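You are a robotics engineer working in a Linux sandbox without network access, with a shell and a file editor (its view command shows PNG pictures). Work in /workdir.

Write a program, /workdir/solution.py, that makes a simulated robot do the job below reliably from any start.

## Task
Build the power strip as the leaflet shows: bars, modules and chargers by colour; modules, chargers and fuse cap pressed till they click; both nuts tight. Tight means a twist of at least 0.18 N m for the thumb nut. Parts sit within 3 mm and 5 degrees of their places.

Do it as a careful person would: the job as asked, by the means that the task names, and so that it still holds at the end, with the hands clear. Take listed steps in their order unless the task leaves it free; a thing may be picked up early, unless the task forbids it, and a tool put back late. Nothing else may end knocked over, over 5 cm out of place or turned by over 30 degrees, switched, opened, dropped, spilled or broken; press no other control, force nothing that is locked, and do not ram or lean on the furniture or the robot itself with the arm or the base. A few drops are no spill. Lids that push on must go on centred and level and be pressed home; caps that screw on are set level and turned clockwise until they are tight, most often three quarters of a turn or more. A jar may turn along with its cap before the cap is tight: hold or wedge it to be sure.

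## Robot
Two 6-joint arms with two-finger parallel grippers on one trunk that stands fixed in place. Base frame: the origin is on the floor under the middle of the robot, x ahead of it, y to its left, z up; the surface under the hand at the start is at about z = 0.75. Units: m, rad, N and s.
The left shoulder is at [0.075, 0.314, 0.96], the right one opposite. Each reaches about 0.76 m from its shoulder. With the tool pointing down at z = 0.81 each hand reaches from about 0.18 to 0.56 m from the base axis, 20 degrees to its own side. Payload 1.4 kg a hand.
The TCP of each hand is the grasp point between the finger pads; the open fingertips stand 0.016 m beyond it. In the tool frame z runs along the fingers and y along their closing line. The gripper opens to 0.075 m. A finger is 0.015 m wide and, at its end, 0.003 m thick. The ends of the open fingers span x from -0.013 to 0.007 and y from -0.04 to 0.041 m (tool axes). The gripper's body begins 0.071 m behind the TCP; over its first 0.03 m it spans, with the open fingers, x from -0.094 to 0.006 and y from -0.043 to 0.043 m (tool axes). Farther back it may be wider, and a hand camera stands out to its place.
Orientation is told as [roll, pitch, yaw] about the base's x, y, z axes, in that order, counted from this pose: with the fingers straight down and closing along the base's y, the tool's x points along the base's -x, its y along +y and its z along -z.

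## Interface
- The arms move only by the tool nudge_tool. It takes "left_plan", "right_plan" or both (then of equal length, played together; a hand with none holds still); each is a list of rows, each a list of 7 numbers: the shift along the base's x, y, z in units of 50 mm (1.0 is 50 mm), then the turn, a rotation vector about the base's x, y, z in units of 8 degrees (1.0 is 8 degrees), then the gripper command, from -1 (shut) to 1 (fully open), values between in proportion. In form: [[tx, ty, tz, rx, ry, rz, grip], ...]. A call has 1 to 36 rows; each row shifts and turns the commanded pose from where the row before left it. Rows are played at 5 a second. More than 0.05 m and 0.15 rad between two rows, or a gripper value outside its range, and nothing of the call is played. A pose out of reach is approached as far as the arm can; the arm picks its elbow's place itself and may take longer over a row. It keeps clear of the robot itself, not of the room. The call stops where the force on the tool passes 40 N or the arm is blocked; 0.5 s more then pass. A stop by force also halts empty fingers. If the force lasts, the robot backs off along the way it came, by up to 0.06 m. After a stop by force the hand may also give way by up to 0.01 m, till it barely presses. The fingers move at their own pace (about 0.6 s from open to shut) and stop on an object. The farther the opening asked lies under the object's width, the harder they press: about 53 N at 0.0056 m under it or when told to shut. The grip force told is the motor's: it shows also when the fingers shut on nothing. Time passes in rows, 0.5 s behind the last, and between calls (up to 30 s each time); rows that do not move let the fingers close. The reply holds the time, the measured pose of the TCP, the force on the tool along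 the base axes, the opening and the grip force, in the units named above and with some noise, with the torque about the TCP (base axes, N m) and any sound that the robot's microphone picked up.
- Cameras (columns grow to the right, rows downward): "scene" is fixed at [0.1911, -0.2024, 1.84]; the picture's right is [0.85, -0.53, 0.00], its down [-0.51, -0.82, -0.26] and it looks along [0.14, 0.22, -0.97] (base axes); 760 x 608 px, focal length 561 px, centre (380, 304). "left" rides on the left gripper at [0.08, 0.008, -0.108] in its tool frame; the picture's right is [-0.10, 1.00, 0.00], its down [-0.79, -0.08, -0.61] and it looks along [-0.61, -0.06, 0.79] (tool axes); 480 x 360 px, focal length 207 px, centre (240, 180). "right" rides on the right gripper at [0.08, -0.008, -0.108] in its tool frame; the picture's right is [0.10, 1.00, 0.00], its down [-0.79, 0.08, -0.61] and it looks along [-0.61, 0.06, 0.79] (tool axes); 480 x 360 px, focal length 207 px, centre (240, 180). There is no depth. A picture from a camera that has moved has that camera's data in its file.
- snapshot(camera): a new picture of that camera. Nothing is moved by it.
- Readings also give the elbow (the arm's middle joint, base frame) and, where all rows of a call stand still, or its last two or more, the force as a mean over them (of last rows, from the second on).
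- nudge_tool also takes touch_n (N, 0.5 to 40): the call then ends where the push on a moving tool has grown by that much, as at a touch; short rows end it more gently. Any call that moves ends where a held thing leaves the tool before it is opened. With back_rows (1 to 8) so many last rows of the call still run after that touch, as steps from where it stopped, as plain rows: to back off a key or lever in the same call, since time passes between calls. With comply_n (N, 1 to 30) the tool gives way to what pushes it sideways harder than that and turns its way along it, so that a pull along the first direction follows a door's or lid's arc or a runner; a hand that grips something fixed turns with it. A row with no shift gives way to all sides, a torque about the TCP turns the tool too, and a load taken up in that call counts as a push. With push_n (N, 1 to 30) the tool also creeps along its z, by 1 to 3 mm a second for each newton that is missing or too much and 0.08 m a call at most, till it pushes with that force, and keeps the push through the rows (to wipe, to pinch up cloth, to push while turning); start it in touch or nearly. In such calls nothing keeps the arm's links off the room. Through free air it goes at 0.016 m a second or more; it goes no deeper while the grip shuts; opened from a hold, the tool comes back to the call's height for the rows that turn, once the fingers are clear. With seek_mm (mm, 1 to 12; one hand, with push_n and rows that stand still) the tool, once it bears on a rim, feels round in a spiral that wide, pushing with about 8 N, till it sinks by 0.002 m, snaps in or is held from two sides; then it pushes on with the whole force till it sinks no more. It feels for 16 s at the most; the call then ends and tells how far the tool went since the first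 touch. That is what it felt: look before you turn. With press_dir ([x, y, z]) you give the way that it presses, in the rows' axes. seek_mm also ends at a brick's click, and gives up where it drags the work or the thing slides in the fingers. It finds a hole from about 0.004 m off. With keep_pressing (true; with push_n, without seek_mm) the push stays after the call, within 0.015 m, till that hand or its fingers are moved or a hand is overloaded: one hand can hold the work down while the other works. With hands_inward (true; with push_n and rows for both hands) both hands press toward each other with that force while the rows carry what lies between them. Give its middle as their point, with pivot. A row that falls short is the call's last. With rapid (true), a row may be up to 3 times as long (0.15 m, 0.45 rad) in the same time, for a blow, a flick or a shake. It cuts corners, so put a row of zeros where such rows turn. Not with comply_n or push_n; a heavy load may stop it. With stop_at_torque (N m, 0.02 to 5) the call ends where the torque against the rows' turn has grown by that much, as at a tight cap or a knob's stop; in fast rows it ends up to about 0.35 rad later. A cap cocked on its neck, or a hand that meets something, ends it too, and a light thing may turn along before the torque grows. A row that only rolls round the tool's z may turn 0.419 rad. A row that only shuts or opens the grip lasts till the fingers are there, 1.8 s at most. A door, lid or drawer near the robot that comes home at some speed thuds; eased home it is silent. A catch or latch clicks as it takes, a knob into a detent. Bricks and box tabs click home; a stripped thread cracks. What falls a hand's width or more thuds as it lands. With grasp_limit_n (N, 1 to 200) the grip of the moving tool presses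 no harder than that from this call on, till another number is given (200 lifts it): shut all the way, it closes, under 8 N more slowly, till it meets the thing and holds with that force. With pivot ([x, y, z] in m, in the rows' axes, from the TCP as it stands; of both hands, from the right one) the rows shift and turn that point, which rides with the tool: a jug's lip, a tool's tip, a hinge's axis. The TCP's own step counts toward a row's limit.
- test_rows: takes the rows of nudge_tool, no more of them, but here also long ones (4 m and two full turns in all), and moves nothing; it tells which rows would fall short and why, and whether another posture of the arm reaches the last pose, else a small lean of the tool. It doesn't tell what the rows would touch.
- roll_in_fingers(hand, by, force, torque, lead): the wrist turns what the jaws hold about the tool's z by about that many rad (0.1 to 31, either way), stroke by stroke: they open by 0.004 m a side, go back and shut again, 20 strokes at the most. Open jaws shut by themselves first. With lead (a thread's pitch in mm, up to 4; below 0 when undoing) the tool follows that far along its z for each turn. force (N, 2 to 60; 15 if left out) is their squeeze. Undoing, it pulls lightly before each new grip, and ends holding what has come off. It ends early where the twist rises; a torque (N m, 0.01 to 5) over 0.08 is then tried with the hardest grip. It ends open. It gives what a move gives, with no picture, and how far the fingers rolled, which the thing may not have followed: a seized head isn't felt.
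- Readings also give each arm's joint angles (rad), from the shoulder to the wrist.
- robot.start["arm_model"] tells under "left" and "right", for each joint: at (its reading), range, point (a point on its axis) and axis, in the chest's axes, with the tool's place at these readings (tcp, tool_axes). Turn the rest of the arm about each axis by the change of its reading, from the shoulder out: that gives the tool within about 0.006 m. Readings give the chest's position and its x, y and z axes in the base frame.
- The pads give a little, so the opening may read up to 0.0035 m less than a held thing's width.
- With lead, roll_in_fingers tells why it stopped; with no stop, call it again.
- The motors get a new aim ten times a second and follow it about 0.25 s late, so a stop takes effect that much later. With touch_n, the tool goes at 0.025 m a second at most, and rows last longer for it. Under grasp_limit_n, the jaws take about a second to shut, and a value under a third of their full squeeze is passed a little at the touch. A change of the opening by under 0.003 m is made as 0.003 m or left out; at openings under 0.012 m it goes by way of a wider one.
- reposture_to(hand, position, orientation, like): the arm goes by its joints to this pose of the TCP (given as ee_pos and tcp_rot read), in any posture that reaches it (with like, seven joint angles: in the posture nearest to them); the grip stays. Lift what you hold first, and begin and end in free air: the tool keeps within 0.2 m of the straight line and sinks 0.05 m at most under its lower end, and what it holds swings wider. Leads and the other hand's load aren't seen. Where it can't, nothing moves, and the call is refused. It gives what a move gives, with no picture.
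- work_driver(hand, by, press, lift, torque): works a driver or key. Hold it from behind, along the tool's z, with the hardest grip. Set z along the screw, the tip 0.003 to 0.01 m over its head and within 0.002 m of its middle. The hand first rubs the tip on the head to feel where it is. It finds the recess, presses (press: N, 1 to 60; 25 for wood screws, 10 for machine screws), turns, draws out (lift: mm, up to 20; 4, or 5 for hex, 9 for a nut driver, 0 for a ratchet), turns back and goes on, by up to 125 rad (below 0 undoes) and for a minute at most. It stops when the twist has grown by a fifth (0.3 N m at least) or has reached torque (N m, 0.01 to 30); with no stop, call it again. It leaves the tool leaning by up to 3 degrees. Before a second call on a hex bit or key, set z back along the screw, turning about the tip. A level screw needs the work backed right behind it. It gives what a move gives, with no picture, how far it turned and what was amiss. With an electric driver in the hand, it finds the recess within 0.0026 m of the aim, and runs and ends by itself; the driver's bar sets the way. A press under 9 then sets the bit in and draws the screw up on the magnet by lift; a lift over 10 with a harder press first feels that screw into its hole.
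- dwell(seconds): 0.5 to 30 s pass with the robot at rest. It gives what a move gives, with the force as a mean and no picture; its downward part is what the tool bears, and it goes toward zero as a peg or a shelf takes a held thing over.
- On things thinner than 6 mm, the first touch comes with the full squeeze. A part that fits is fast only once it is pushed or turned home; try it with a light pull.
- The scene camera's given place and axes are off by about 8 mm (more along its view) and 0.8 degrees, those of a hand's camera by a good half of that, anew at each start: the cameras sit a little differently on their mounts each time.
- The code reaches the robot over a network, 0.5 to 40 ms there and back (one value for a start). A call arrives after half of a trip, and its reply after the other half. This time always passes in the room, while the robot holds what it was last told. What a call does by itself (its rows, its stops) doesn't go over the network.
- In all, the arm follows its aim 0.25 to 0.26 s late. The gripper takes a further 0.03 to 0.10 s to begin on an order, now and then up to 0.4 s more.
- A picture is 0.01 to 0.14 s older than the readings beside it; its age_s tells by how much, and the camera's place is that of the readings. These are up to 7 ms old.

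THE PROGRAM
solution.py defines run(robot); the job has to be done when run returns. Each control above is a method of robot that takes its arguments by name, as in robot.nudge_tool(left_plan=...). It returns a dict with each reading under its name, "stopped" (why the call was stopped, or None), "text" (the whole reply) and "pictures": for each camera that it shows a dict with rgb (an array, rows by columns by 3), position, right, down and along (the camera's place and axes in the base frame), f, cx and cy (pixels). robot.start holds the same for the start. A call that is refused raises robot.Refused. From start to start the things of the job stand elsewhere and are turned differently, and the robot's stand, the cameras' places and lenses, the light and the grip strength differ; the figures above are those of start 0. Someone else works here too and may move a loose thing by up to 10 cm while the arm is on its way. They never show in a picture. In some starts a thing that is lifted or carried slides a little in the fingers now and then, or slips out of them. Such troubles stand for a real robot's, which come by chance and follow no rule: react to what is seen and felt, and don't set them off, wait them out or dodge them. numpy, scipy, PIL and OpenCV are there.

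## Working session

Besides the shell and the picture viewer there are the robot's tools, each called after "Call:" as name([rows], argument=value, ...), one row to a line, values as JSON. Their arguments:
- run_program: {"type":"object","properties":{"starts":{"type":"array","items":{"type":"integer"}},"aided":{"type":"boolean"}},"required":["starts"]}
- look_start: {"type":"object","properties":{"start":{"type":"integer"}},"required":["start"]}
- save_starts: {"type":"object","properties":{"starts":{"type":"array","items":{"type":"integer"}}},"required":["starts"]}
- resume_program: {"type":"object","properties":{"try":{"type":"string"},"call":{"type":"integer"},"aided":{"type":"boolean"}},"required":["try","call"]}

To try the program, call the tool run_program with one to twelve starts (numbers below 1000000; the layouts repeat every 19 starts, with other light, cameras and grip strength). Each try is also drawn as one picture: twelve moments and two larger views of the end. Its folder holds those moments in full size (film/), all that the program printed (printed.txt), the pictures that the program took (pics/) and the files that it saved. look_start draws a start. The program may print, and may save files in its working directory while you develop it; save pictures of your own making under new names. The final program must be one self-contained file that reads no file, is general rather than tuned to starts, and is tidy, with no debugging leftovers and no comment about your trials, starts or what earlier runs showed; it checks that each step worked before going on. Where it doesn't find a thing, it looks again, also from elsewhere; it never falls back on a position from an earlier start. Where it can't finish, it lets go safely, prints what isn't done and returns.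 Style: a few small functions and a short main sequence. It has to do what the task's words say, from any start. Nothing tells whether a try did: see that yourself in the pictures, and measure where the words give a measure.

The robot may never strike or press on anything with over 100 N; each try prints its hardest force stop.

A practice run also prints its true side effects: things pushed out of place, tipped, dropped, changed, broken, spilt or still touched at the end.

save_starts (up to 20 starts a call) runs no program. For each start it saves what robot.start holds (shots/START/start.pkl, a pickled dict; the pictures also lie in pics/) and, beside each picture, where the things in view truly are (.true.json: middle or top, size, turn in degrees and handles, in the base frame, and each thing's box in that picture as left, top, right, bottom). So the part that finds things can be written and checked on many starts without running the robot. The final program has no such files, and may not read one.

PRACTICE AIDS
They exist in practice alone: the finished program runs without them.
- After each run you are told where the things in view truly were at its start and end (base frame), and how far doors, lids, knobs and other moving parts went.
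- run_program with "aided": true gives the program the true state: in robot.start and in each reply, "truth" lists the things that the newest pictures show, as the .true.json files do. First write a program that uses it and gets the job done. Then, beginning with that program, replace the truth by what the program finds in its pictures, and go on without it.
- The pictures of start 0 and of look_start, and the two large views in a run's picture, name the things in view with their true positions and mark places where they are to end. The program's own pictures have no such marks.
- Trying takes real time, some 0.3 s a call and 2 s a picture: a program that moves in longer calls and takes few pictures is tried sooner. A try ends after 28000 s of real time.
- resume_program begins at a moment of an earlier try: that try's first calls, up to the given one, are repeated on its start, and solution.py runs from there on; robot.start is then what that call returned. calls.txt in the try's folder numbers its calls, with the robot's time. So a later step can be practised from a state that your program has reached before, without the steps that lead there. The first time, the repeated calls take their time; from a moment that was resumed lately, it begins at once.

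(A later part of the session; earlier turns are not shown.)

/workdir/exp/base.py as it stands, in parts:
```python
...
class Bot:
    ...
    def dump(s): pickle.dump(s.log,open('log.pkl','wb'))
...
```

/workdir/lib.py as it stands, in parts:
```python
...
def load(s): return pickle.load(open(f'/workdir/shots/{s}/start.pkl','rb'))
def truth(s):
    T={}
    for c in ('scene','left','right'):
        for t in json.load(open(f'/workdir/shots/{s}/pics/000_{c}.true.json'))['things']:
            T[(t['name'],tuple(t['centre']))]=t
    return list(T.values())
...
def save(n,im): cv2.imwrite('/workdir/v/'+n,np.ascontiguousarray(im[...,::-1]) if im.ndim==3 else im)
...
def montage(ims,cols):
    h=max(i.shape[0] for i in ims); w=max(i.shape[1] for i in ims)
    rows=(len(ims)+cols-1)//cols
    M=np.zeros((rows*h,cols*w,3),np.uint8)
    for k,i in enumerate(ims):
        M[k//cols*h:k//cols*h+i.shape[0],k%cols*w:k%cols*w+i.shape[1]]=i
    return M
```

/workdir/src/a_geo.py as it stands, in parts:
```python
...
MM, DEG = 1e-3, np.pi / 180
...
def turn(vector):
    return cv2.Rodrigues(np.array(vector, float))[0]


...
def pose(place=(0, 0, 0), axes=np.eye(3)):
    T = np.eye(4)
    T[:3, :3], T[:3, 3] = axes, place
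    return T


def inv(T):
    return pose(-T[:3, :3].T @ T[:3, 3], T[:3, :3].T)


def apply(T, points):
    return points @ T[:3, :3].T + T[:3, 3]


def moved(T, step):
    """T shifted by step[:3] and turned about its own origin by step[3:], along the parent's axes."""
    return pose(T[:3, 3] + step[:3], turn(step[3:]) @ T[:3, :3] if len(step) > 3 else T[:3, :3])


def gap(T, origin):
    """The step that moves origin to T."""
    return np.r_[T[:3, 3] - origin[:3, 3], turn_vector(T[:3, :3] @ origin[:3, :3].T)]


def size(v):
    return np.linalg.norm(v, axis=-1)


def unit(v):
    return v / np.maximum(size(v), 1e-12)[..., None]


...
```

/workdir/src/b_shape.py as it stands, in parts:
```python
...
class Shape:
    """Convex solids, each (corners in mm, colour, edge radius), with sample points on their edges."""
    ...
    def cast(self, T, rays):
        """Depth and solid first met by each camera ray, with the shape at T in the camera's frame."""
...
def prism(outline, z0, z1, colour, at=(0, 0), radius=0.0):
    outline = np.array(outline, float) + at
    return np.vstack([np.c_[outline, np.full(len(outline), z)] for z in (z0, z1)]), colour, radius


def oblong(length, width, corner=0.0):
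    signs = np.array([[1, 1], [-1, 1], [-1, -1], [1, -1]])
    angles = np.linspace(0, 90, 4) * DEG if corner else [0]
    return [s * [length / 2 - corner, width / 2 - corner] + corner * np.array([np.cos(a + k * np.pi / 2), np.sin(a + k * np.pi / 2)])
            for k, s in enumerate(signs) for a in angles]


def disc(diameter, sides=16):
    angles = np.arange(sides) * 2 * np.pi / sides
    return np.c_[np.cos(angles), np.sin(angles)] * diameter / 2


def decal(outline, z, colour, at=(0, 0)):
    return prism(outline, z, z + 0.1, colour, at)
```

View /workdir/v/a.png

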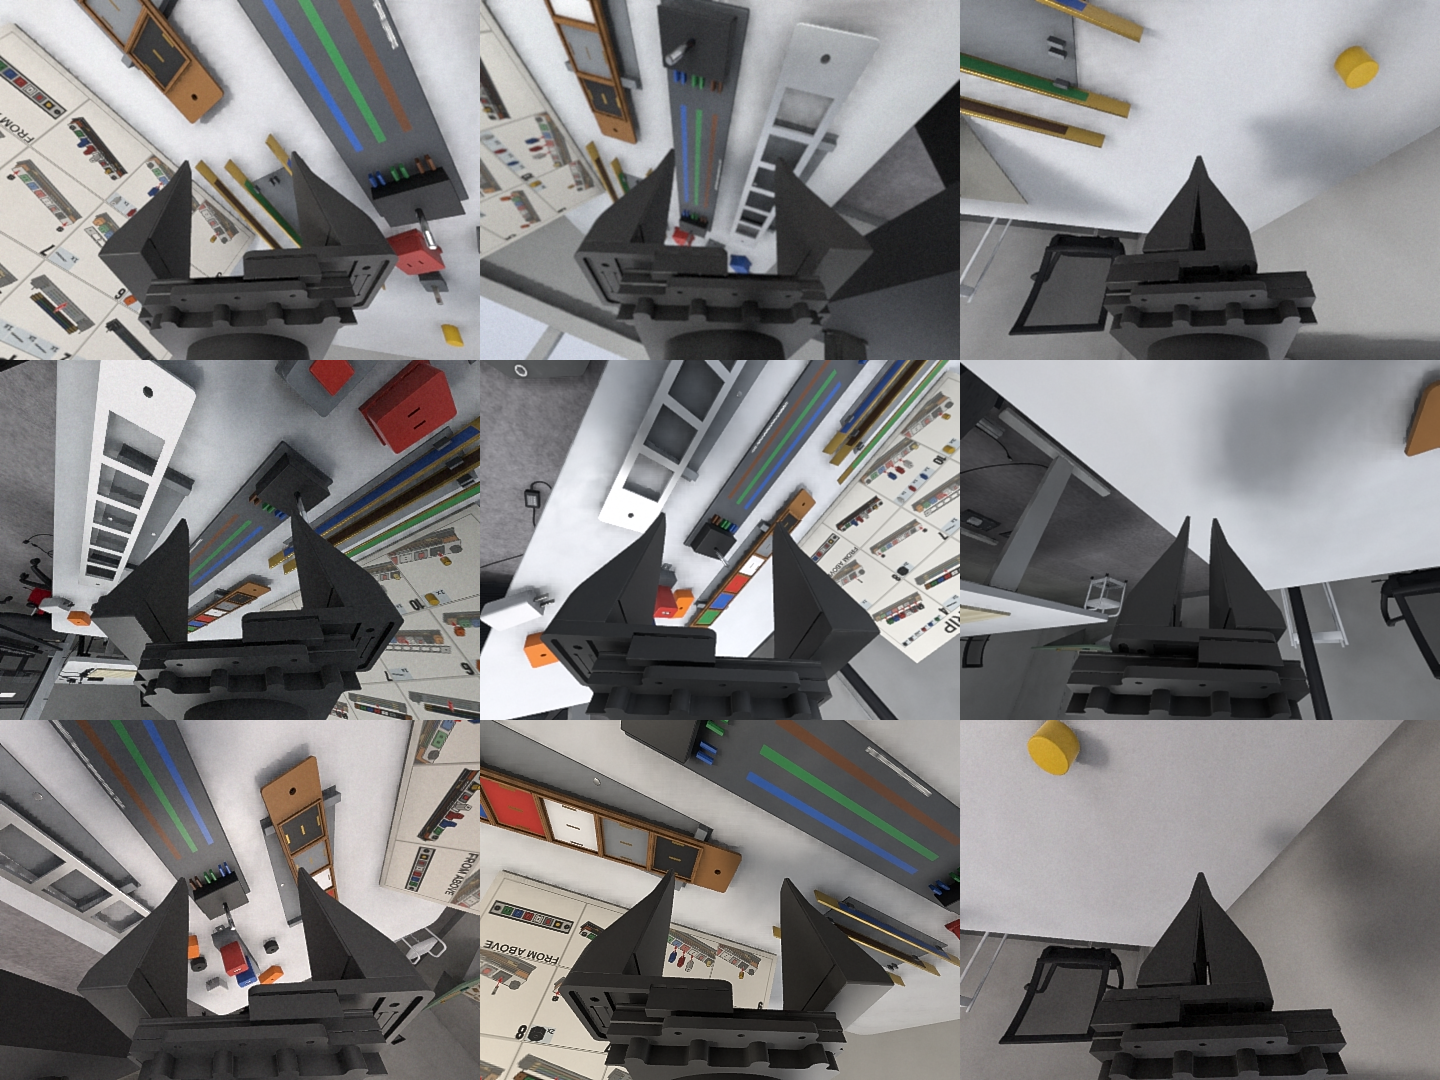

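```bash
cd /workdir; cat > src/d_view.py <<'E'
# ---------------------------------------------------------------- pictures

OPPONENT = np.array([[0.33, 0.33, 0.33], [0.7, -0.7, 0], [0.4, 0.4, -0.8]], np.float32)


class View:
    """One picture, in brightness and two colour channels, scaled so that the table is white."""

    def __init__(self, picture):
        self.focal, self.centre = picture["f"], np.array([picture["cx"], picture["cy"]]) - 0.5
        rgb = np.asarray(picture["rgb"], np.float32)
        self.extent = np.array(rgb.shape[1::-1])
        few = rgb[::4, ::4].reshape(-1, 3)
        grey = few[np.ptp(few, axis=1) <= 0.3 * few.max(1) + 5]
        low, high = np.percentile(grey.sum(1), [70, 92])
        self.rgb = rgb / np.maximum(grey[(grey.sum(1) >= low) & (grey.sum(1) <= high)].mean(0), 40)
        self.image = self.rgb @ OPPONENT.T
        self.slopes = {}

    def pixels(self, points):
        return self.centre + self.focal * points[..., :2] / np.maximum(points[..., 2:], 1e-3)

    def rays(self, pixels):
        return np.c_[(pixels - self.centre) / self.focal, np.ones(len(pixels))]

    def inside(self, pixels, margin=3):
        return ((pixels >= margin) & (pixels <= self.extent - 1 - margin)).all(-1)

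    def change(self, pixels, across, blur):
        """Change of colour over an edge at these pixels (samples x places x 2), along each sample's normal."""
        if blur not in self.slopes:
            smooth = cv2.GaussianBlur(self.image, (0, 0), blur)
            self.slopes[blur] = [cv2.Scharr(smooth, -1, k, 1 - k) * np.hypot(blur, 1.1) * 2.5 / 32 for k in (1, 0)]
        pixels = np.ascontiguousarray(pixels, np.float32)
        return sum(cv2.remap(slope, pixels, None, cv2.INTER_LINEAR) * across[:, k, None, None].astype(np.float32)
                   for k, slope in enumerate(self.slopes[blur]))


def first_hit(view, scene, pixels):
    """Depth and colour that the scene, a list of (shape, pose in the camera's frame), shows at the pixels."""
    depth, colour = np.full(len(pixels), 9.0), np.ones((len(pixels), 3))
    for shape, T in scene:
        corners = apply(T, shape.corners)
        box = view.pixels(corners)
        near = np.flatnonzero(((pixels >= box.min(0)) & (pixels <= box.max(0))).all(1))
        if len(near) and corners[:, 2].max() > 0:
            hit, solid = shape.cast(T, view.rays(pixels[near]))
            closer = hit < depth[near]
            depth[near[closer]], colour[near[closer]] = hit[closer], shape.colours[solid[closer]]
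    return depth, colour


class Edges:
    """The edge points of a shape at T that a view should show, with the change of colour expected over each."""

    def __init__(self, view, shape, T, others=(), most=500):
        points, faces = apply(T, shape.points), shape.faces @ T[:3, :3].T
        facing = np.einsum("nfk,nk->nf", faces, unit(points)) < 0
        rim, outward = facing[:, 0] != facing[:, 1], unit(faces.sum(1))
        sharp = (faces[:, 0] * faces[:, 1]).sum(1) < 0.8
        keep = np.flatnonzero((rim | (sharp & facing.all(1))) & (points[:, 2] > 0.02) & view.inside(view.pixels(points)))
        keep = np.random.default_rng(0).permutation(keep)[:3 * most]
        points, rim, outward, tangents = points[keep], rim[keep], outward[keep], shape.tangents[keep] @ T[:3, :3].T
        side = unit(np.cross(points, tangents))
        side *= np.where((side * outward).sum(1) < 0, -1, 1)[:, None]
        points += shape.radius[keep] * sharp[keep, None] * (np.where(rim[:, None], side, outward) - 1.41 * outward)
        across, pixels = unit(side[:, :2]), view.pixels(points)
        probes = pixels + np.array([-1.3, -0.25, 0.25, 1.3])[:, None, None] * across
        probes[2:] += (0.5 * view.focal * shape.radius[keep] / points[:, 2:]) * across
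        depth, colour = first_hit(view, [(shape, T), *others], probes.reshape(-1, 2))
        depth, colour = depth.reshape(4, -1) - points[:, 2], colour.reshape(4, -1, 3)
        slack = 1.5 * points[:, 2] / view.focal + shape.radius[keep, 0]
        contrast = (colour[2] + colour[3] - colour[0] - colour[1]) / 2 @ OPPONENT.T
        bend = np.abs(depth[0] - depth[1] - depth[2] + depth[3]) + np.abs(depth[1] - depth[2] - (depth[0] - depth[3]) / 5.2)
        own = (colour[1] == shape.colours[shape.owner[keep]]).all(1)
        good = own & (depth[1:3].min(0) > -slack) & (depth.min(0) > -6 * slack) & ((size(contrast) > 0.05) | (bend > 0.4 * slack))
        good = np.flatnonzero(good)[:most]
        self.view, self.index, self.points = view, keep[good], apply(inv(T), points[good])
        self.across, self.contrast = across[good], contrast[good].astype(np.float32)
        self.plain = size(self.contrast) < 0.16
        self.weight = np.where(self.plain, 0.4, 1.0)

    def strength(self, pixels, blur):
        """How like its expected edge each point's surroundings are at these pixels; 1 is a clear edge."""
        change = self.view.change(pixels, self.across, blur)
        along = np.einsum("nkc,nc->nk", change, unit(self.contrast))
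        astray = np.sqrt(np.maximum(np.einsum("nkc,nkc->nk", change, change) - along ** 2, 0))
        coloured = (along - 0.6 * astray) / (0.03 + 0.25 * size(self.contrast)[:, None])
        return np.where(self.plain[:, None], np.abs(change[..., 0]) / 0.09, np.maximum(coloured, 0))

    def scores(self, poses, blur):
        """Share of the edges that the picture bears out, for each of many poses."""
        points = np.einsum("kij,nj->nki", poses[:, :3, :3], self.points, optimize=True) + poses[:, :3, 3]
        return self.weight @ np.tanh(0.6 * self.strength(self.view.pixels(points), blur)) / max(self.weight.sum(), 1e-9)

    def offsets(self, T, reach):
        """Pixels from each point to the nearest fitting edge, its weight, and how a step of T changes them."""
        points = apply(T, self.points)
        steps = np.arange(-reach - 0.5, reach + 0.6, 0.5)
        s = self.strength(self.view.pixels(points)[:, None] + steps[:, None] * self.across[:, None], 0.7)
        peak = (s[:, 1:-1] >= s[:, :-2]) & (s[:, 1:-1] > s[:, 2:]) & (s[:, 1:-1] > 0.45)
        merit = peak * np.tanh(0.6 * s[:, 1:-1]) * np.exp(-0.8 * (steps[1:-1] / reach) ** 2)
        row, best = np.arange(len(s)), merit.argmax(1) + 1
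        before, top, after = s[row, best - 1], s[row, best], s[row, best + 1]
        offset = steps[best] + 0.25 * np.clip((after - before) / np.maximum(2 * top - before - after, 1e-6), -1, 1)
        pull = np.c_[self.across, -(self.across * points[:, :2]).sum(1) / points[:, 2]] * self.view.focal / points[:, 2:]
        slope = np.c_[pull, np.cross(points - T[:3, 3], pull)]
        return offset, self.weight * (merit.max(1) > 0) * np.minimum(top, 1), slope


E
cat > models.py <<'E'
# parametric models for the offline fit
exec(open('/workdir/src/a_geo.py').read()+open('/workdir/src/b_shape.py').read()+open('/workdir/src/d_view.py').read())
COL=dict(dark=(.36,.36,.37),black=(.2,.2,.21),steel=(.6,.6,.6),brown=(.5,.32,.22),green=(.28,.62,.34),blue=(.25,.42,.82),red=(.85,.25,.23),white=(1,1,1),grey=(.6,.61,.62),
 tan=(.68,.45,.25),brass=(.7,.57,.25),orange=(1.05,.55,.22),yellow=(.95,.75,.15),hole=(.06,.06,.06),silver=(.9,.9,.9),finger=(.2,.2,.2))
import json,os
P0=dict(cl=390,cw=74,ch=4,p0=146,p1=190,pw=56,ph=24,sx=170,sd=6,sh=69,tl=200,tw=7,ty=18,k0=133,k1=143,kg=4,kw=3,kh=11,
 dl=380,dw=56,dh=4,dc=4,dp=50,db=45,dww=50,dwh=9,df=42,dhd=8,dhx=170,
 fl=380,fw=58,fc=4,fb=42,fhd=8,fhx=170,
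 mf=44,mfh=5,mb=40,mc=3,mh=28,sl=7,sw=2,sy=6.35,ul=13,uw=5,uy=8,ll=14,lw=22,lh=31,bd=14,bh=32,bhd=7,
 el=34,ew=56,ec=3,ehd=8,eh=20,nd=29,nh=17,nhd=6,cd=21,caph=24,
 bl=289,bw=3,bbh=18,bsl=200,bs0=4,bs1=15,gw=22,gl=33,gh=44,gc=3,gb=16,gbw=6.3,gby=6.35)
if os.path.exists('/workdir/dims.json'): P0.update(json.load(open('/workdir/dims.json')))
def solids(name,P):
    class p: pass
    for k,v in P.items(): setattr(p,k,v)
    C=COL
    if name=='strip chassis':
        S=[prism(oblong(p.cl,p.cw),0,p.ch,C['dark'])]
        for e in (-1,1):
            S+=[prism(oblong(p.p1-p.p0,p.pw),p.ch,p.ph,C['black'],(e*(p.p0+p.p1)/2,0)),prism(disc(p.sd,12),p.ph,p.sh,C['steel'],(e*p.sx,0))]
        for k,c in ((-1,'brown'),(0,'green'),(1,'blue')):
            S.append(decal(oblong(p.tl,p.tw),p.ch,C[c],(0,k*p.ty)))
            S+=[prism(oblong(p.k1-p.k0,p.kw),p.ch,p.kh,C[c],(e*(p.k0+p.k1)/2,k*p.ty+s*(p.kg+p.kw)/2)) for e in(-1,1) for s in(-1,1)]
        return S
    if name=='module deck':
        S=[prism(oblong(p.dl,p.dw,p.dc),0,p.dh,C['tan'])]
        w=(p.dww-p.db)/2
        for e in (-1,1):
            S+=[decal(disc(p.dhd,12),p.dh,C['hole'],(e*p.dhx,0)),prism(oblong(5*p.dp+p.dww,w),p.dh,p.dwh,C['tan'],(0,e*(p.db+w)/2)),prism(oblong(w,p.db),p.dh,p.dwh,C['tan'],(e*(2.5*p.dp+(p.db+w)/2),0))]
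        S+=[prism(oblong(p.dp-p.db,p.db),p.dh,p.dwh,C['tan'],(k*p.dp,0)) for k in range(-2,3)]
        S+=[decal(oblong(p.df,p.df),p.dh,C[c],((k-2.5)*p.dp,0)) for k,c in enumerate('black grey white red blue green'.split())]
        return S
    if name=='face plate':
        w=(p.fw-p.fb)/2; x0=125+p.fb/2; S=[]
        for e in (-1,1):
            o=np.array(oblong(p.fl,p.fw,p.fc)); o=np.vstack([o[o[:,0]*e>0],[[e*x0,p.fw/2],[e*x0,-p.fw/2]]])
            S+=[prism(o,0,4,C['silver']),decal(disc(p.fhd,12),4,C['dark'],(e*p.fhx,0)),prism(oblong(2*x0,w),0,4,C['silver'],(0,e*(p.fb+w)/2))]
        return S+[prism(oblong(50-p.fb,p.fb),0,4,C['silver'],(k*50,0)) for k in range(-2,3)]
    if name.endswith('module'):
        k=name.split()[0]; c=C[{'fuse':'black','lamp':'grey','usb':'green'}.get(k,k)]
        S=[prism(oblong(p.mf,p.mf),0,p.mfh,c),prism(oblong(p.mb,p.mb,p.mc),p.mfh,p.mh,c,radius=.7)]
        if k=='fuse': return S+[prism(disc(p.bd),p.mh,p.bh,c),decal(disc(p.bhd,12),p.bh,C['hole'])]
        if k=='lamp': return S+[prism(oblong(p.ll,p.lw),p.mh,p.lh,C['red'])]
        if k=='usb': return S+[decal(oblong(p.uw,p.ul),p.mh,C['hole'],(e*p.uy,0)) for e in(-1,1)]
        return S+[decal(oblong(p.sl,p.sw),p.mh,C['hole'],(0,e*p.sy)) for e in(-1,1)]
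    if name=='end block': return [prism(oblong(p.el,p.ew,p.ec),0,p.eh,C['orange'],radius=.7),decal(disc(p.ehd,12),p.eh,C['hole'])]
    if name=='thumb nut': return [prism(disc(p.nd,8),0,p.nh,C['black']),decal(disc(p.nhd,12),p.nh,C['hole'])]
    if name=='fuse cap': return [prism(disc(p.cd,24),0,p.caph,C['yellow'])]
    if name.endswith('bar'): return [prism(oblong(p.bl,p.bw),0,p.bbh,C['brass']),prism(oblong(p.bsl,p.bw+.2),p.bs0,p.bs1,tuple(.7*np.array(C[name.split()[0]])))]
def campose(p): 
    U,_,V=np.linalg.svd(np.c_[p['right'],p['down'],p['along']]); return pose(p['position'],U@V)
def draw(view,items,k=3):
    im=cv2.resize(np.clip(view.rgb*200,0,255).astype(np.uint8),None,fx=k,fy=k,interpolation=cv2.INTER_CUBIC)
    for E,T in items:
        if not len(E.points): continue
        o,w,_=E.offsets(T,1.5)
        for (u,v),a,b in zip((view.pixels(apply(T,E.points))+.5)*k,o,w):
            cv2.circle(im,(int(u),int(v)),1 if k>3 else 0,(0,255,0) if b>0 and abs(a)<.8 else (255,0,255),-1)
    return im
E
cat > t1.py <<'E'
from lib import *
from models import *
L=pickle.load(open('runs/004_start0/log.pkl','rb'))
Ps=[d for d in L if d['tag']=='snap' and d['cam']!='scene']
W=[(t['name'],Shape(solids(t['name'],P0)),pose([*t['centre'][:2],t['foot_top_z'][0]],turn(Z*t['yaw']*DEG))) for t in truth(0) if solids(t['name'],P0)]
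def coarse(view,C):
    for blur,rng,st in ((3,8,1),(1.5,1.5,.4)):
        sc=[(s,inv(C)@T) for n,s,T in W]
        g=np.arange(-rng,rng+.01,st)*DEG
        Rs=np.array([pose((0,0,0),turn([a,b,c])) for a in g for b in g for c in g[::2]])
        tot=0
        for s,T in sc:
            E=Edges(view,s,T,[o for o in sc if o[0] is not s],most=200 if s.high[0]>.1 else 40)
            if len(E.points): tot=tot+E.scores(Rs@T,blur)*E.weight.sum()
        C=C@inv(Rs[np.argmax(tot)])
    return C
ims=[]
for i in (5,7):
    p=Ps[i]['pic']; v=View(p); C=campose(p); t=time.time(); C2=coarse(v,C); print(gap(C2,C)/DEG,time.time()-t)
    sc=[(s,inv(C2)@T) for n,s,T in W]
    ims.append(draw(v,[(Edges(v,s,T,[o for o in sc if o[0] is not s],2000),T) for s,T in sc])[:650])
save('a.png',montage(ims,1))
E
python3 t1.py
```

```text
[0.         0.         0.         0.71605901 0.58992774 1.04366573] 0.5216736793518066
[ 0.          0.          0.          1.38483322 -0.17238715 -0.04956995] 0.5327243804931641
```

View /workdir/v/a.png

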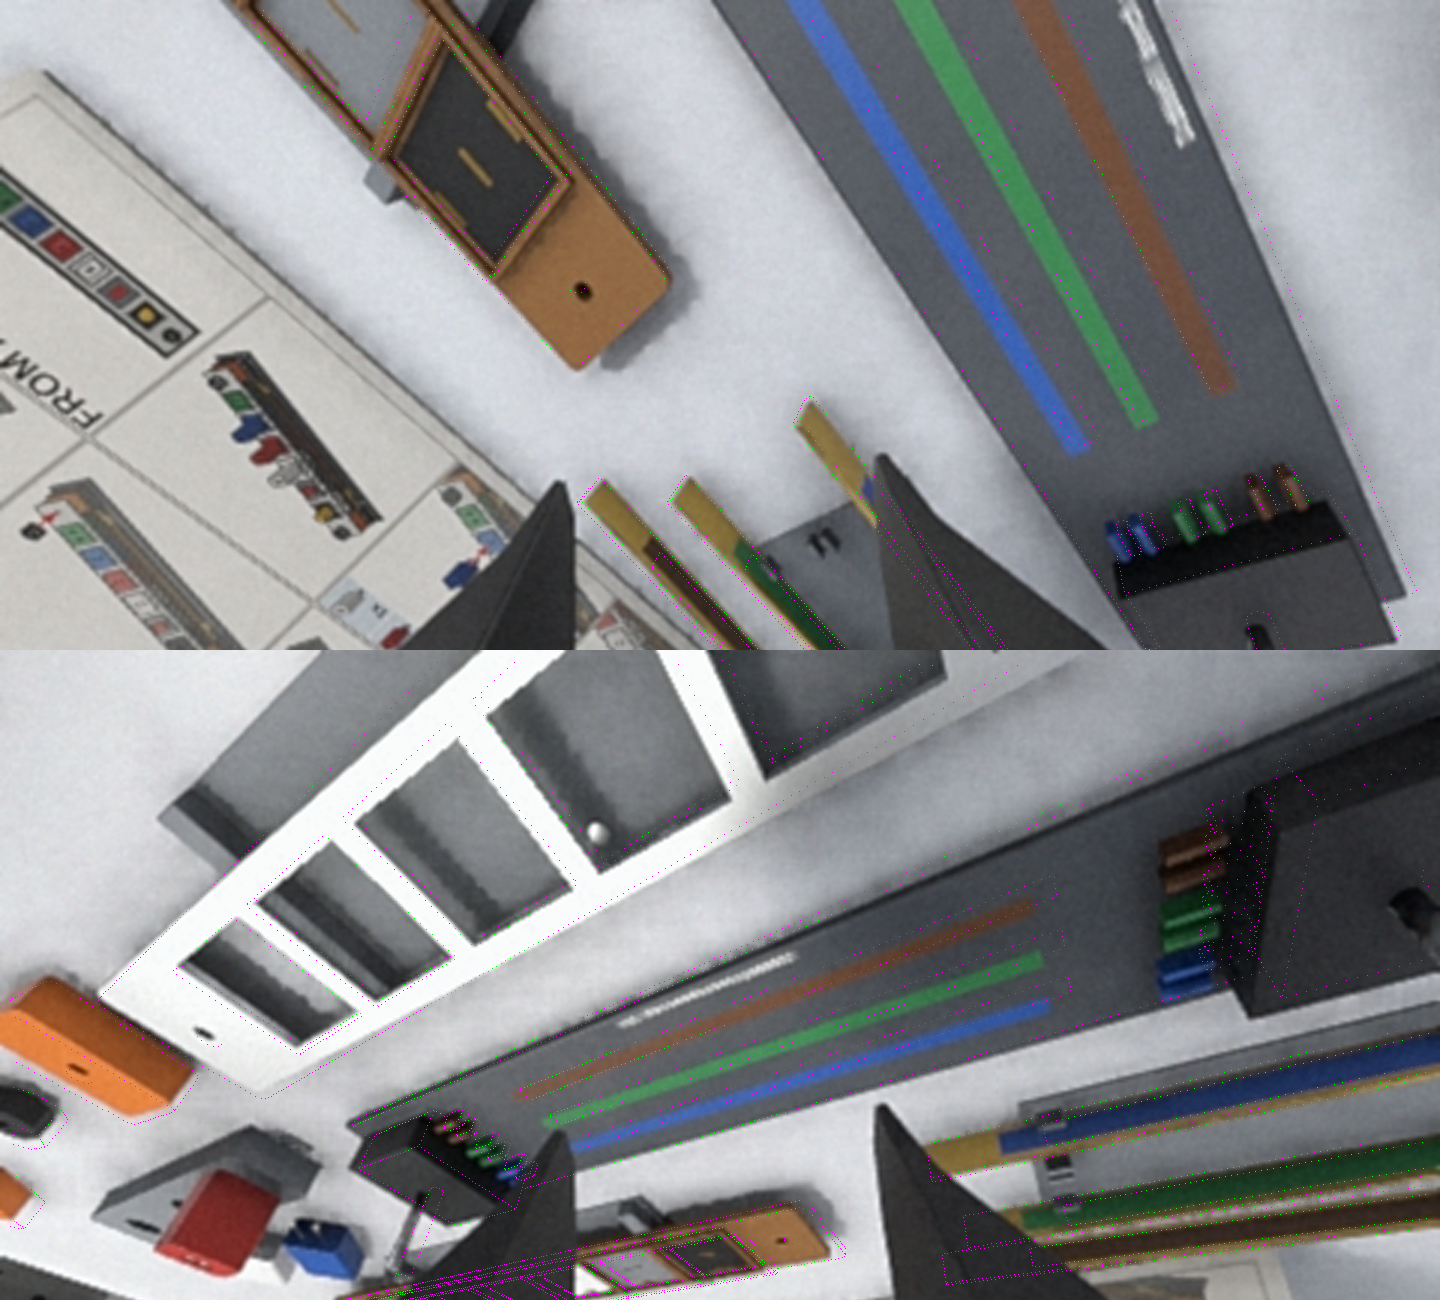

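```bash
cd /workdir; cat > ba.py <<'E'
import os; os.environ['OMP_NUM_THREADS']='1'; os.environ['OPENBLAS_NUM_THREADS']='1'
from lib import *
from models import *
import sys
P=dict(P0); P['bsl']=220
FIX={'cl','cw','dl','dw','fl','fw','dp','gw','gl','gh','gc','gb','gbw','gby'}
keys=[k for k in P if k not in FIX]
cams=[];objs=[]
for s in (0,3,12):
    L=pickle.load(open(f'runs/004_start{s}/log.pkl','rb'))
    T={}
    for d in L:
        for t in d.get('truth',[]): T[(t['name'],round(t['centre'][0],3),round(t['centre'][1],3))]=t
    for t in T.values():
        if solids(t['name'],P) and t['tilt']==0:
            W=pose([*t['centre'][:2],t['foot_top_z'][0]],turn(Z*t['yaw']*DEG)); objs.append(dict(s=s,n=t['name'],T=W,T0=W))
    for h in ('left','right'):
        ds=[(L[i-1],d) for i,d in enumerate(L) if d.get('cam')==h and 'finger' not in d]
        m=np.percentile([d['pic']['rgb'].max(2) for _,d in ds],90,axis=0)<125
        m=cv2.dilate(m.astype(np.uint8),np.ones((9,9)));m[280:,100:400]=1
        for r,d in ds: cams.append(dict(s=s,h=h,pic=d['pic'],C=campose(d['pic']),C0=campose(d['pic']),mask=m,r={k:v for k,v in r.items() if k!='truth'}))
def edges(c,v,sh,most):
    sc=[(k,sh[o['n']],inv(c['C'])@o['T']) for k,o in enumerate(objs) if o['s']==c['s']]
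    out=[]
    for k,s,T in sc:
        E=Edges(v,s,T,[o[1:] for o in sc if o[0]!=k],most=most if s.high[0]>.16 else most//4)
        if not len(E.points): continue
        pc=apply(T,E.points); u=v.pixels(pc).round().astype(int); g=(c['mask'][u[:,1],u[:,0]]==0)&(pc[:,2]<.4)
        if g.sum()<5: continue
        for a in 'index points across contrast plain weight'.split(): setattr(E,a,getattr(E,a)[g])
        out.append((k,E,T))
    return out
names={o['n'] for o in objs}
sh={n:Shape(solids(n,P)) for n in names}
if os.path.exists('ba.pkl'):
    a,b,_=pickle.load(open('ba.pkl','rb'))
    for c,x in zip(cams,a): c['C']=x['C']
    for o,x in zip(objs,b): o['T']=x['T']
    sched=[3,2,2,1.5]
else:
  sched=[5,4,3,3,2,2,1.5]
  rng=np.random.default_rng(0)
  for c in cams:
    v=View(c['pic'])
    for blur,sp,sr in ((4,.006,.04),(3,.005,.02),(2,.003,.01)):
        Es=edges(c,v,sh,120)
        piv=pose([0,0,.18]); Rs=np.array([piv@pose(rng.normal(size=3)*sp*k,turn(rng.normal(size=3)*sr*k))@inv(piv) for k in [0]+[1]*800])
        tot=sum(E.scores(Rs@T,blur)*E.weight.sum() for k,E,T in Es)
        c['C']=c['C']@inv(Rs[np.argmax(tot)])
    for reach in (8,5):
        Es=edges(c,v,sh,200)
        for it in range(4):
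            H=np.diag([1e4]*3+[1e3]*3); g=np.zeros(6)
            for k,E,_ in Es:
                T=inv(c['C'])@objs[k]['T']; o,w,J=E.offsets(T,reach); w=w/(1+(o/reach*3)**2)
                J=-np.c_[J[:,:3],J[:,3:]+np.cross(T[:3,3],J[:,:3])]; H=H+J.T@(J*w[:,None]); g+=J.T@(w*o)
            c['C']=c['C']@moved(np.eye(4),np.linalg.solve(H,g))
nc,no,nk=len(cams),len(objs),len(keys); N=6*nc+4*no+nk
for reach in sched:
    sh={n:Shape(solids(n,P)) for n in names}; dV={}
    for n in names:
        dV[n]=np.stack([(np.vstack([c for c,_,_ in solids(n,{**P,k:P[k]+.01})])*MM-sh[n].corners)/.01 for k in keys],-1)
    H=np.zeros((N,N)); g=np.zeros(N); st={}
    for i,c in enumerate(cams):
        v=View(c['pic']); rows=[]
        for k,E,T in edges(c,v,sh,700):
            o,w,J=E.offsets(T,reach); n=objs[k]['n']; s=sh[n]
            inl=(w>0)&(abs(o)<1); w=w/(1+(o/reach*3)**2)
            Jc=-np.c_[J[:,:3],J[:,3:]+np.cross(T[:3,3],J[:,:3])]
            Rc=c['C'][:3,:3]; Jo=np.c_[J[:,:3]@Rc.T,(J[:,3:]@Rc.T)[:,2]]
            e=s.ends[E.index]; t=s.part[E.index][:,:,None]
            Jk=np.einsum('ni,nik->nk',J[:,:3]@T[:3,:3],dV[n][e[:,0]]*(1-t)+dV[n][e[:,1]]*t)
            rows.append((n,inl,E.plain,np.c_[Jc,Jo,Jk],np.r_[6*i+np.arange(6),6*nc+4*k+np.arange(4),N-nk+np.arange(nk)],w,o))
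        c['q']=np.concatenate([r[1][~r[2]] for r in rows]).mean(); c['H']=sum(r[3][:,:6].T@(r[3][:,:6]*r[5][:,None]) for r in rows)
        for n,inl,pl,A,ix,w,o in rows:
            st.setdefault(n,[]).append(inl[~pl])
            if c['q']<.35: w=w*.02
            H[np.ix_(ix,ix)]+=A.T@(A*w[:,None]); g[ix]+=A.T@(w*o)
    d=np.r_[np.tile([1e3]*3+[1e1]*3,nc),np.tile([1e6,1e6,1e10,1e4],no),np.full(nk,3.)]
    for k,o in enumerate(objs):
        j=6*nc+4*k; 
        if o['T0'][2,3]>.751: d[j+2]=1e7
        g[j:j+4]+=d[j:j+4]*gap(o['T0'],o['T'])[[0,1,2,5]]
    x=np.linalg.solve(H+np.diag(d),g)
    for i,c in enumerate(cams): c['C']=c['C']@moved(np.eye(4),x[6*i:6*i+6])
    for k,o in enumerate(objs): j=6*nc+4*k; o['T']=moved(o['T'],np.r_[x[j:j+3],0,0,x[j+3]])
    for k,a in zip(keys,x[N-nk:]): P[k]=max(.3,P[k]+float(np.clip(a,-2,2)))
    print(reach,np.percentile([c['q'] for c in cams],[5,25,50,90]).round(2),flush=True)
print({n:round(float(np.concatenate(a).mean()),2) for n,a in st.items()})
print({k:round(P[k],2) for k in keys})
json.dump(P,open('dims.json','w'))
pickle.dump(([{k:v for k,v in c.items() if k not in('pic','mask')} for c in cams],objs,P),open('ba.pkl','wb'))
E
time python3 ba.py
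```

```text
5 [0.54 0.61 0.65 0.72]
4 [0.71 0.79 0.82 0.87]
3 [0.72 0.8  0.82 0.87]
3 [0.73 0.79 0.83 0.87]
2 [0.74 0.79 0.83 0.87]
2 [0.74 0.79 0.83 0.87]
1.5 [0.74 0.8  0.83 0.88]
{'strip chassis': 0.89, 'brown bus bar': 0.88, 'green bus bar': 0.9, 'blue bus bar': 0.62, 'module deck': 0.73, 'face plate': 0.97, 'fuse module': 0.85, 'lamp module': 0.85, 'red socket module': 0.8, 'blue socket module': 0.84, 'end block': 0.85, 'usb module': 0.87, 'white socket module': 0.89, 'thumb nut': 0.92}
{'ch': 5.55, 'p0': 146.74, 'p1': 190.3, 'pw': 57.57, 'ph': 25.49, 'sx': 172.64, 'sd': 5.26, 'sh': 66.25, 'tl': 200.93, 'tw': 6.36, 'ty': 19.16, 'k0': 129.68, 'k1': 141.63, 'kg': 4.51, 'kw': 3.07, 'kh': 13.97, 'dh': 4.52, 'dc': 4.36, 'db': 45.45, 'dww': 47.34, 'dwh': 10.35, 'df': 42.56, 'dhd': 6.34, 'dhx': 172.0, 'fc': 4.01, 'fb': 41.29, 'fhd': 6.28, 'fhx': 172.3, 'mf': 44.05, 'mfh': 0.3, 'mb': 39.95, 'mc': 3.2, 'mh': 26.3, 'sl': 7.08, 'sw': 2.96, 'sy': 6.37, 'ul': 12.73, 'uw': 4.78, 'uy': 8.01, 'll': 15.09, 'lw': 23.51, 'lh': 29.03, 'bd': 12.99, 'bh': 29.59, 'bhd': 7.77, 'el': 34.37, 'ew': 56.15, 'ec': 5.55, 'ehd': 6.29, 'eh': 18.23, 'nd': 28.54, 'nh': 14.08, 'nhd': 5.86, 'cd': 21.0, 'caph': 24.0, 'bl': 289.73, 'bw': 0.77, 'bbh': 18.44, 'bsl': 220.46, 'bs0': 2.41, 'bs1': 14.25}
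real	4m0.217s
user	3m58.267s
sys	0m0.851s
```

```bash
cd /workdir; python3 - <<'E'
import json,pickle
P=json.load(open('dims.json'))
P.update(mh=28,eh=20,nh=17,bh=32,lh=31,dwh=9,bbh=18,ch=8,ph=28,sh=69,kh=16,mfh=4,bw=3,bs0=4,bs1=15,dh=4,sx=172,dhx=172,fhx=172,ec=3,dww=50,db=45)
json.dump(P,open('dims.json','w'))
a,b,_=pickle.load(open('ba.pkl','rb'))
for c in a: c['C'][2,3]+=.0022
for o in b: o['T'][2,3]=o['T0'][2,3]
pickle.dump((a,b,P),open('ba.pkl','wb'))
E
sed -i "s/^FIX={/FIX={'mh','eh','bbh','bw',/; s/sched=\[3,2,2,1.5\]/sched=[2,2,1.5,1.5]/" ba.py; time python3 ba.py
cat > t2.py <<'E'
from lib import *
from models import *
cams,objs,P=pickle.load(open('ba.pkl','rb'))
pics=[d['pic'] for s in (0,3,12) for L in [pickle.load(open(f'runs/004_start{s}/log.pkl','rb'))] for h in ('left','right') for d in L if d.get('cam')==h and 'finger' not in d]
ims=[]
for name,pt,rank in [('strip chassis',[-.14,0,.015],0),('strip chassis',[.172,0,.055],1),('module deck',[-.14,0,.005],0),('red socket module',[0,0,.015],0),('lamp module',[0,0,.015],1),('blue bus bar',[.12,0,.01],0),('thumb nut',[0,0,.01],0),('end block',[0,0,.01],0),('fuse module',[0,0,.02],0)]:
    L=[]
    for i,c in enumerate(cams):
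        for o in objs:
            if o['s']==c['s'] and o['n']==name:
                q=apply(inv(c['C'])@o['T'],np.array(pt)); u=q[:2]/q[2]*206.7+[240,180]
                if q[2]>0 and 45<u[0]<435 and 32<u[1]<125: L.append((q[2],i,u,o))
    _,i,u,o=sorted(L,key=lambda a:a[0])[rank]
    v=View(pics[i]); T=inv(cams[i]['C'])@o['T']; v.rgb=v.rgb**.7
    im=draw(v,[(Edges(v,Shape(solids(name,P)),T,most=5000),T)],6); x,y=(u*6).astype(int)
    ims.append(im[y-180:y+180,x-240:x+240])
save('a.png',montage(ims,3))
E
python3 t2.py
```

```text
2 [0.59 0.65 0.7  0.78]
2 [0.69 0.77 0.79 0.84]
1.5 [0.7  0.79 0.81 0.86]
1.5 [0.7  0.79 0.81 0.86]
{'strip chassis': 0.88, 'brown bus bar': 0.77, 'green bus bar': 0.87, 'blue bus bar': 0.57, 'module deck': 0.71, 'face plate': 0.96, 'fuse module': 0.89, 'lamp module': 0.86, 'red socket module': 0.82, 'blue socket module': 0.86, 'end block': 0.86, 'usb module': 0.91, 'white socket module': 0.93, 'thumb nut': 0.77}
{'ch': 6.2, 'p0': 146.9, 'p1': 190.5, 'pw': 57.61, 'ph': 26.24, 'sx': 172.67, 'sd': 5.41, 'sh': 67.01, 'tl': 201.11, 'tw': 6.37, 'ty': 19.18, 'k0': 129.63, 'k1': 141.77, 'kg': 4.53, 'kw': 3.12, 'kh': 14.66, 'dh': 4.42, 'dc': 4.17, 'db': 44.56, 'dww': 49.07, 'dwh': 9.49, 'df': 42.52, 'dhd': 6.33, 'dhx': 172.03, 'fc': 3.75, 'fb': 41.29, 'fhd': 6.28, 'fhx': 172.41, 'mf': 43.4, 'mfh': 0.33, 'mb': 39.7, 'mc': 2.76, 'sl': 7.04, 'sw': 2.87, 'sy': 6.37, 'ul': 12.5, 'uw': 4.73, 'uy': 8.0, 'll': 15.63, 'lw': 23.74, 'lh': 29.85, 'bd': 13.6, 'bh': 31.13, 'bhd': 7.67, 'el': 33.73, 'ew': 55.56, 'ec': 4.78, 'ehd': 6.22, 'nd': 28.54, 'nh': 15.47, 'nhd': 5.86, 'cd': 21.0, 'caph': 24.0, 'bl': 288.97, 'bsl': 220.31, 'bs0': 4.23, 'bs1': 15.17}
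real	1m40.452s
user	1m37.919s
sys	0m1.141s
```

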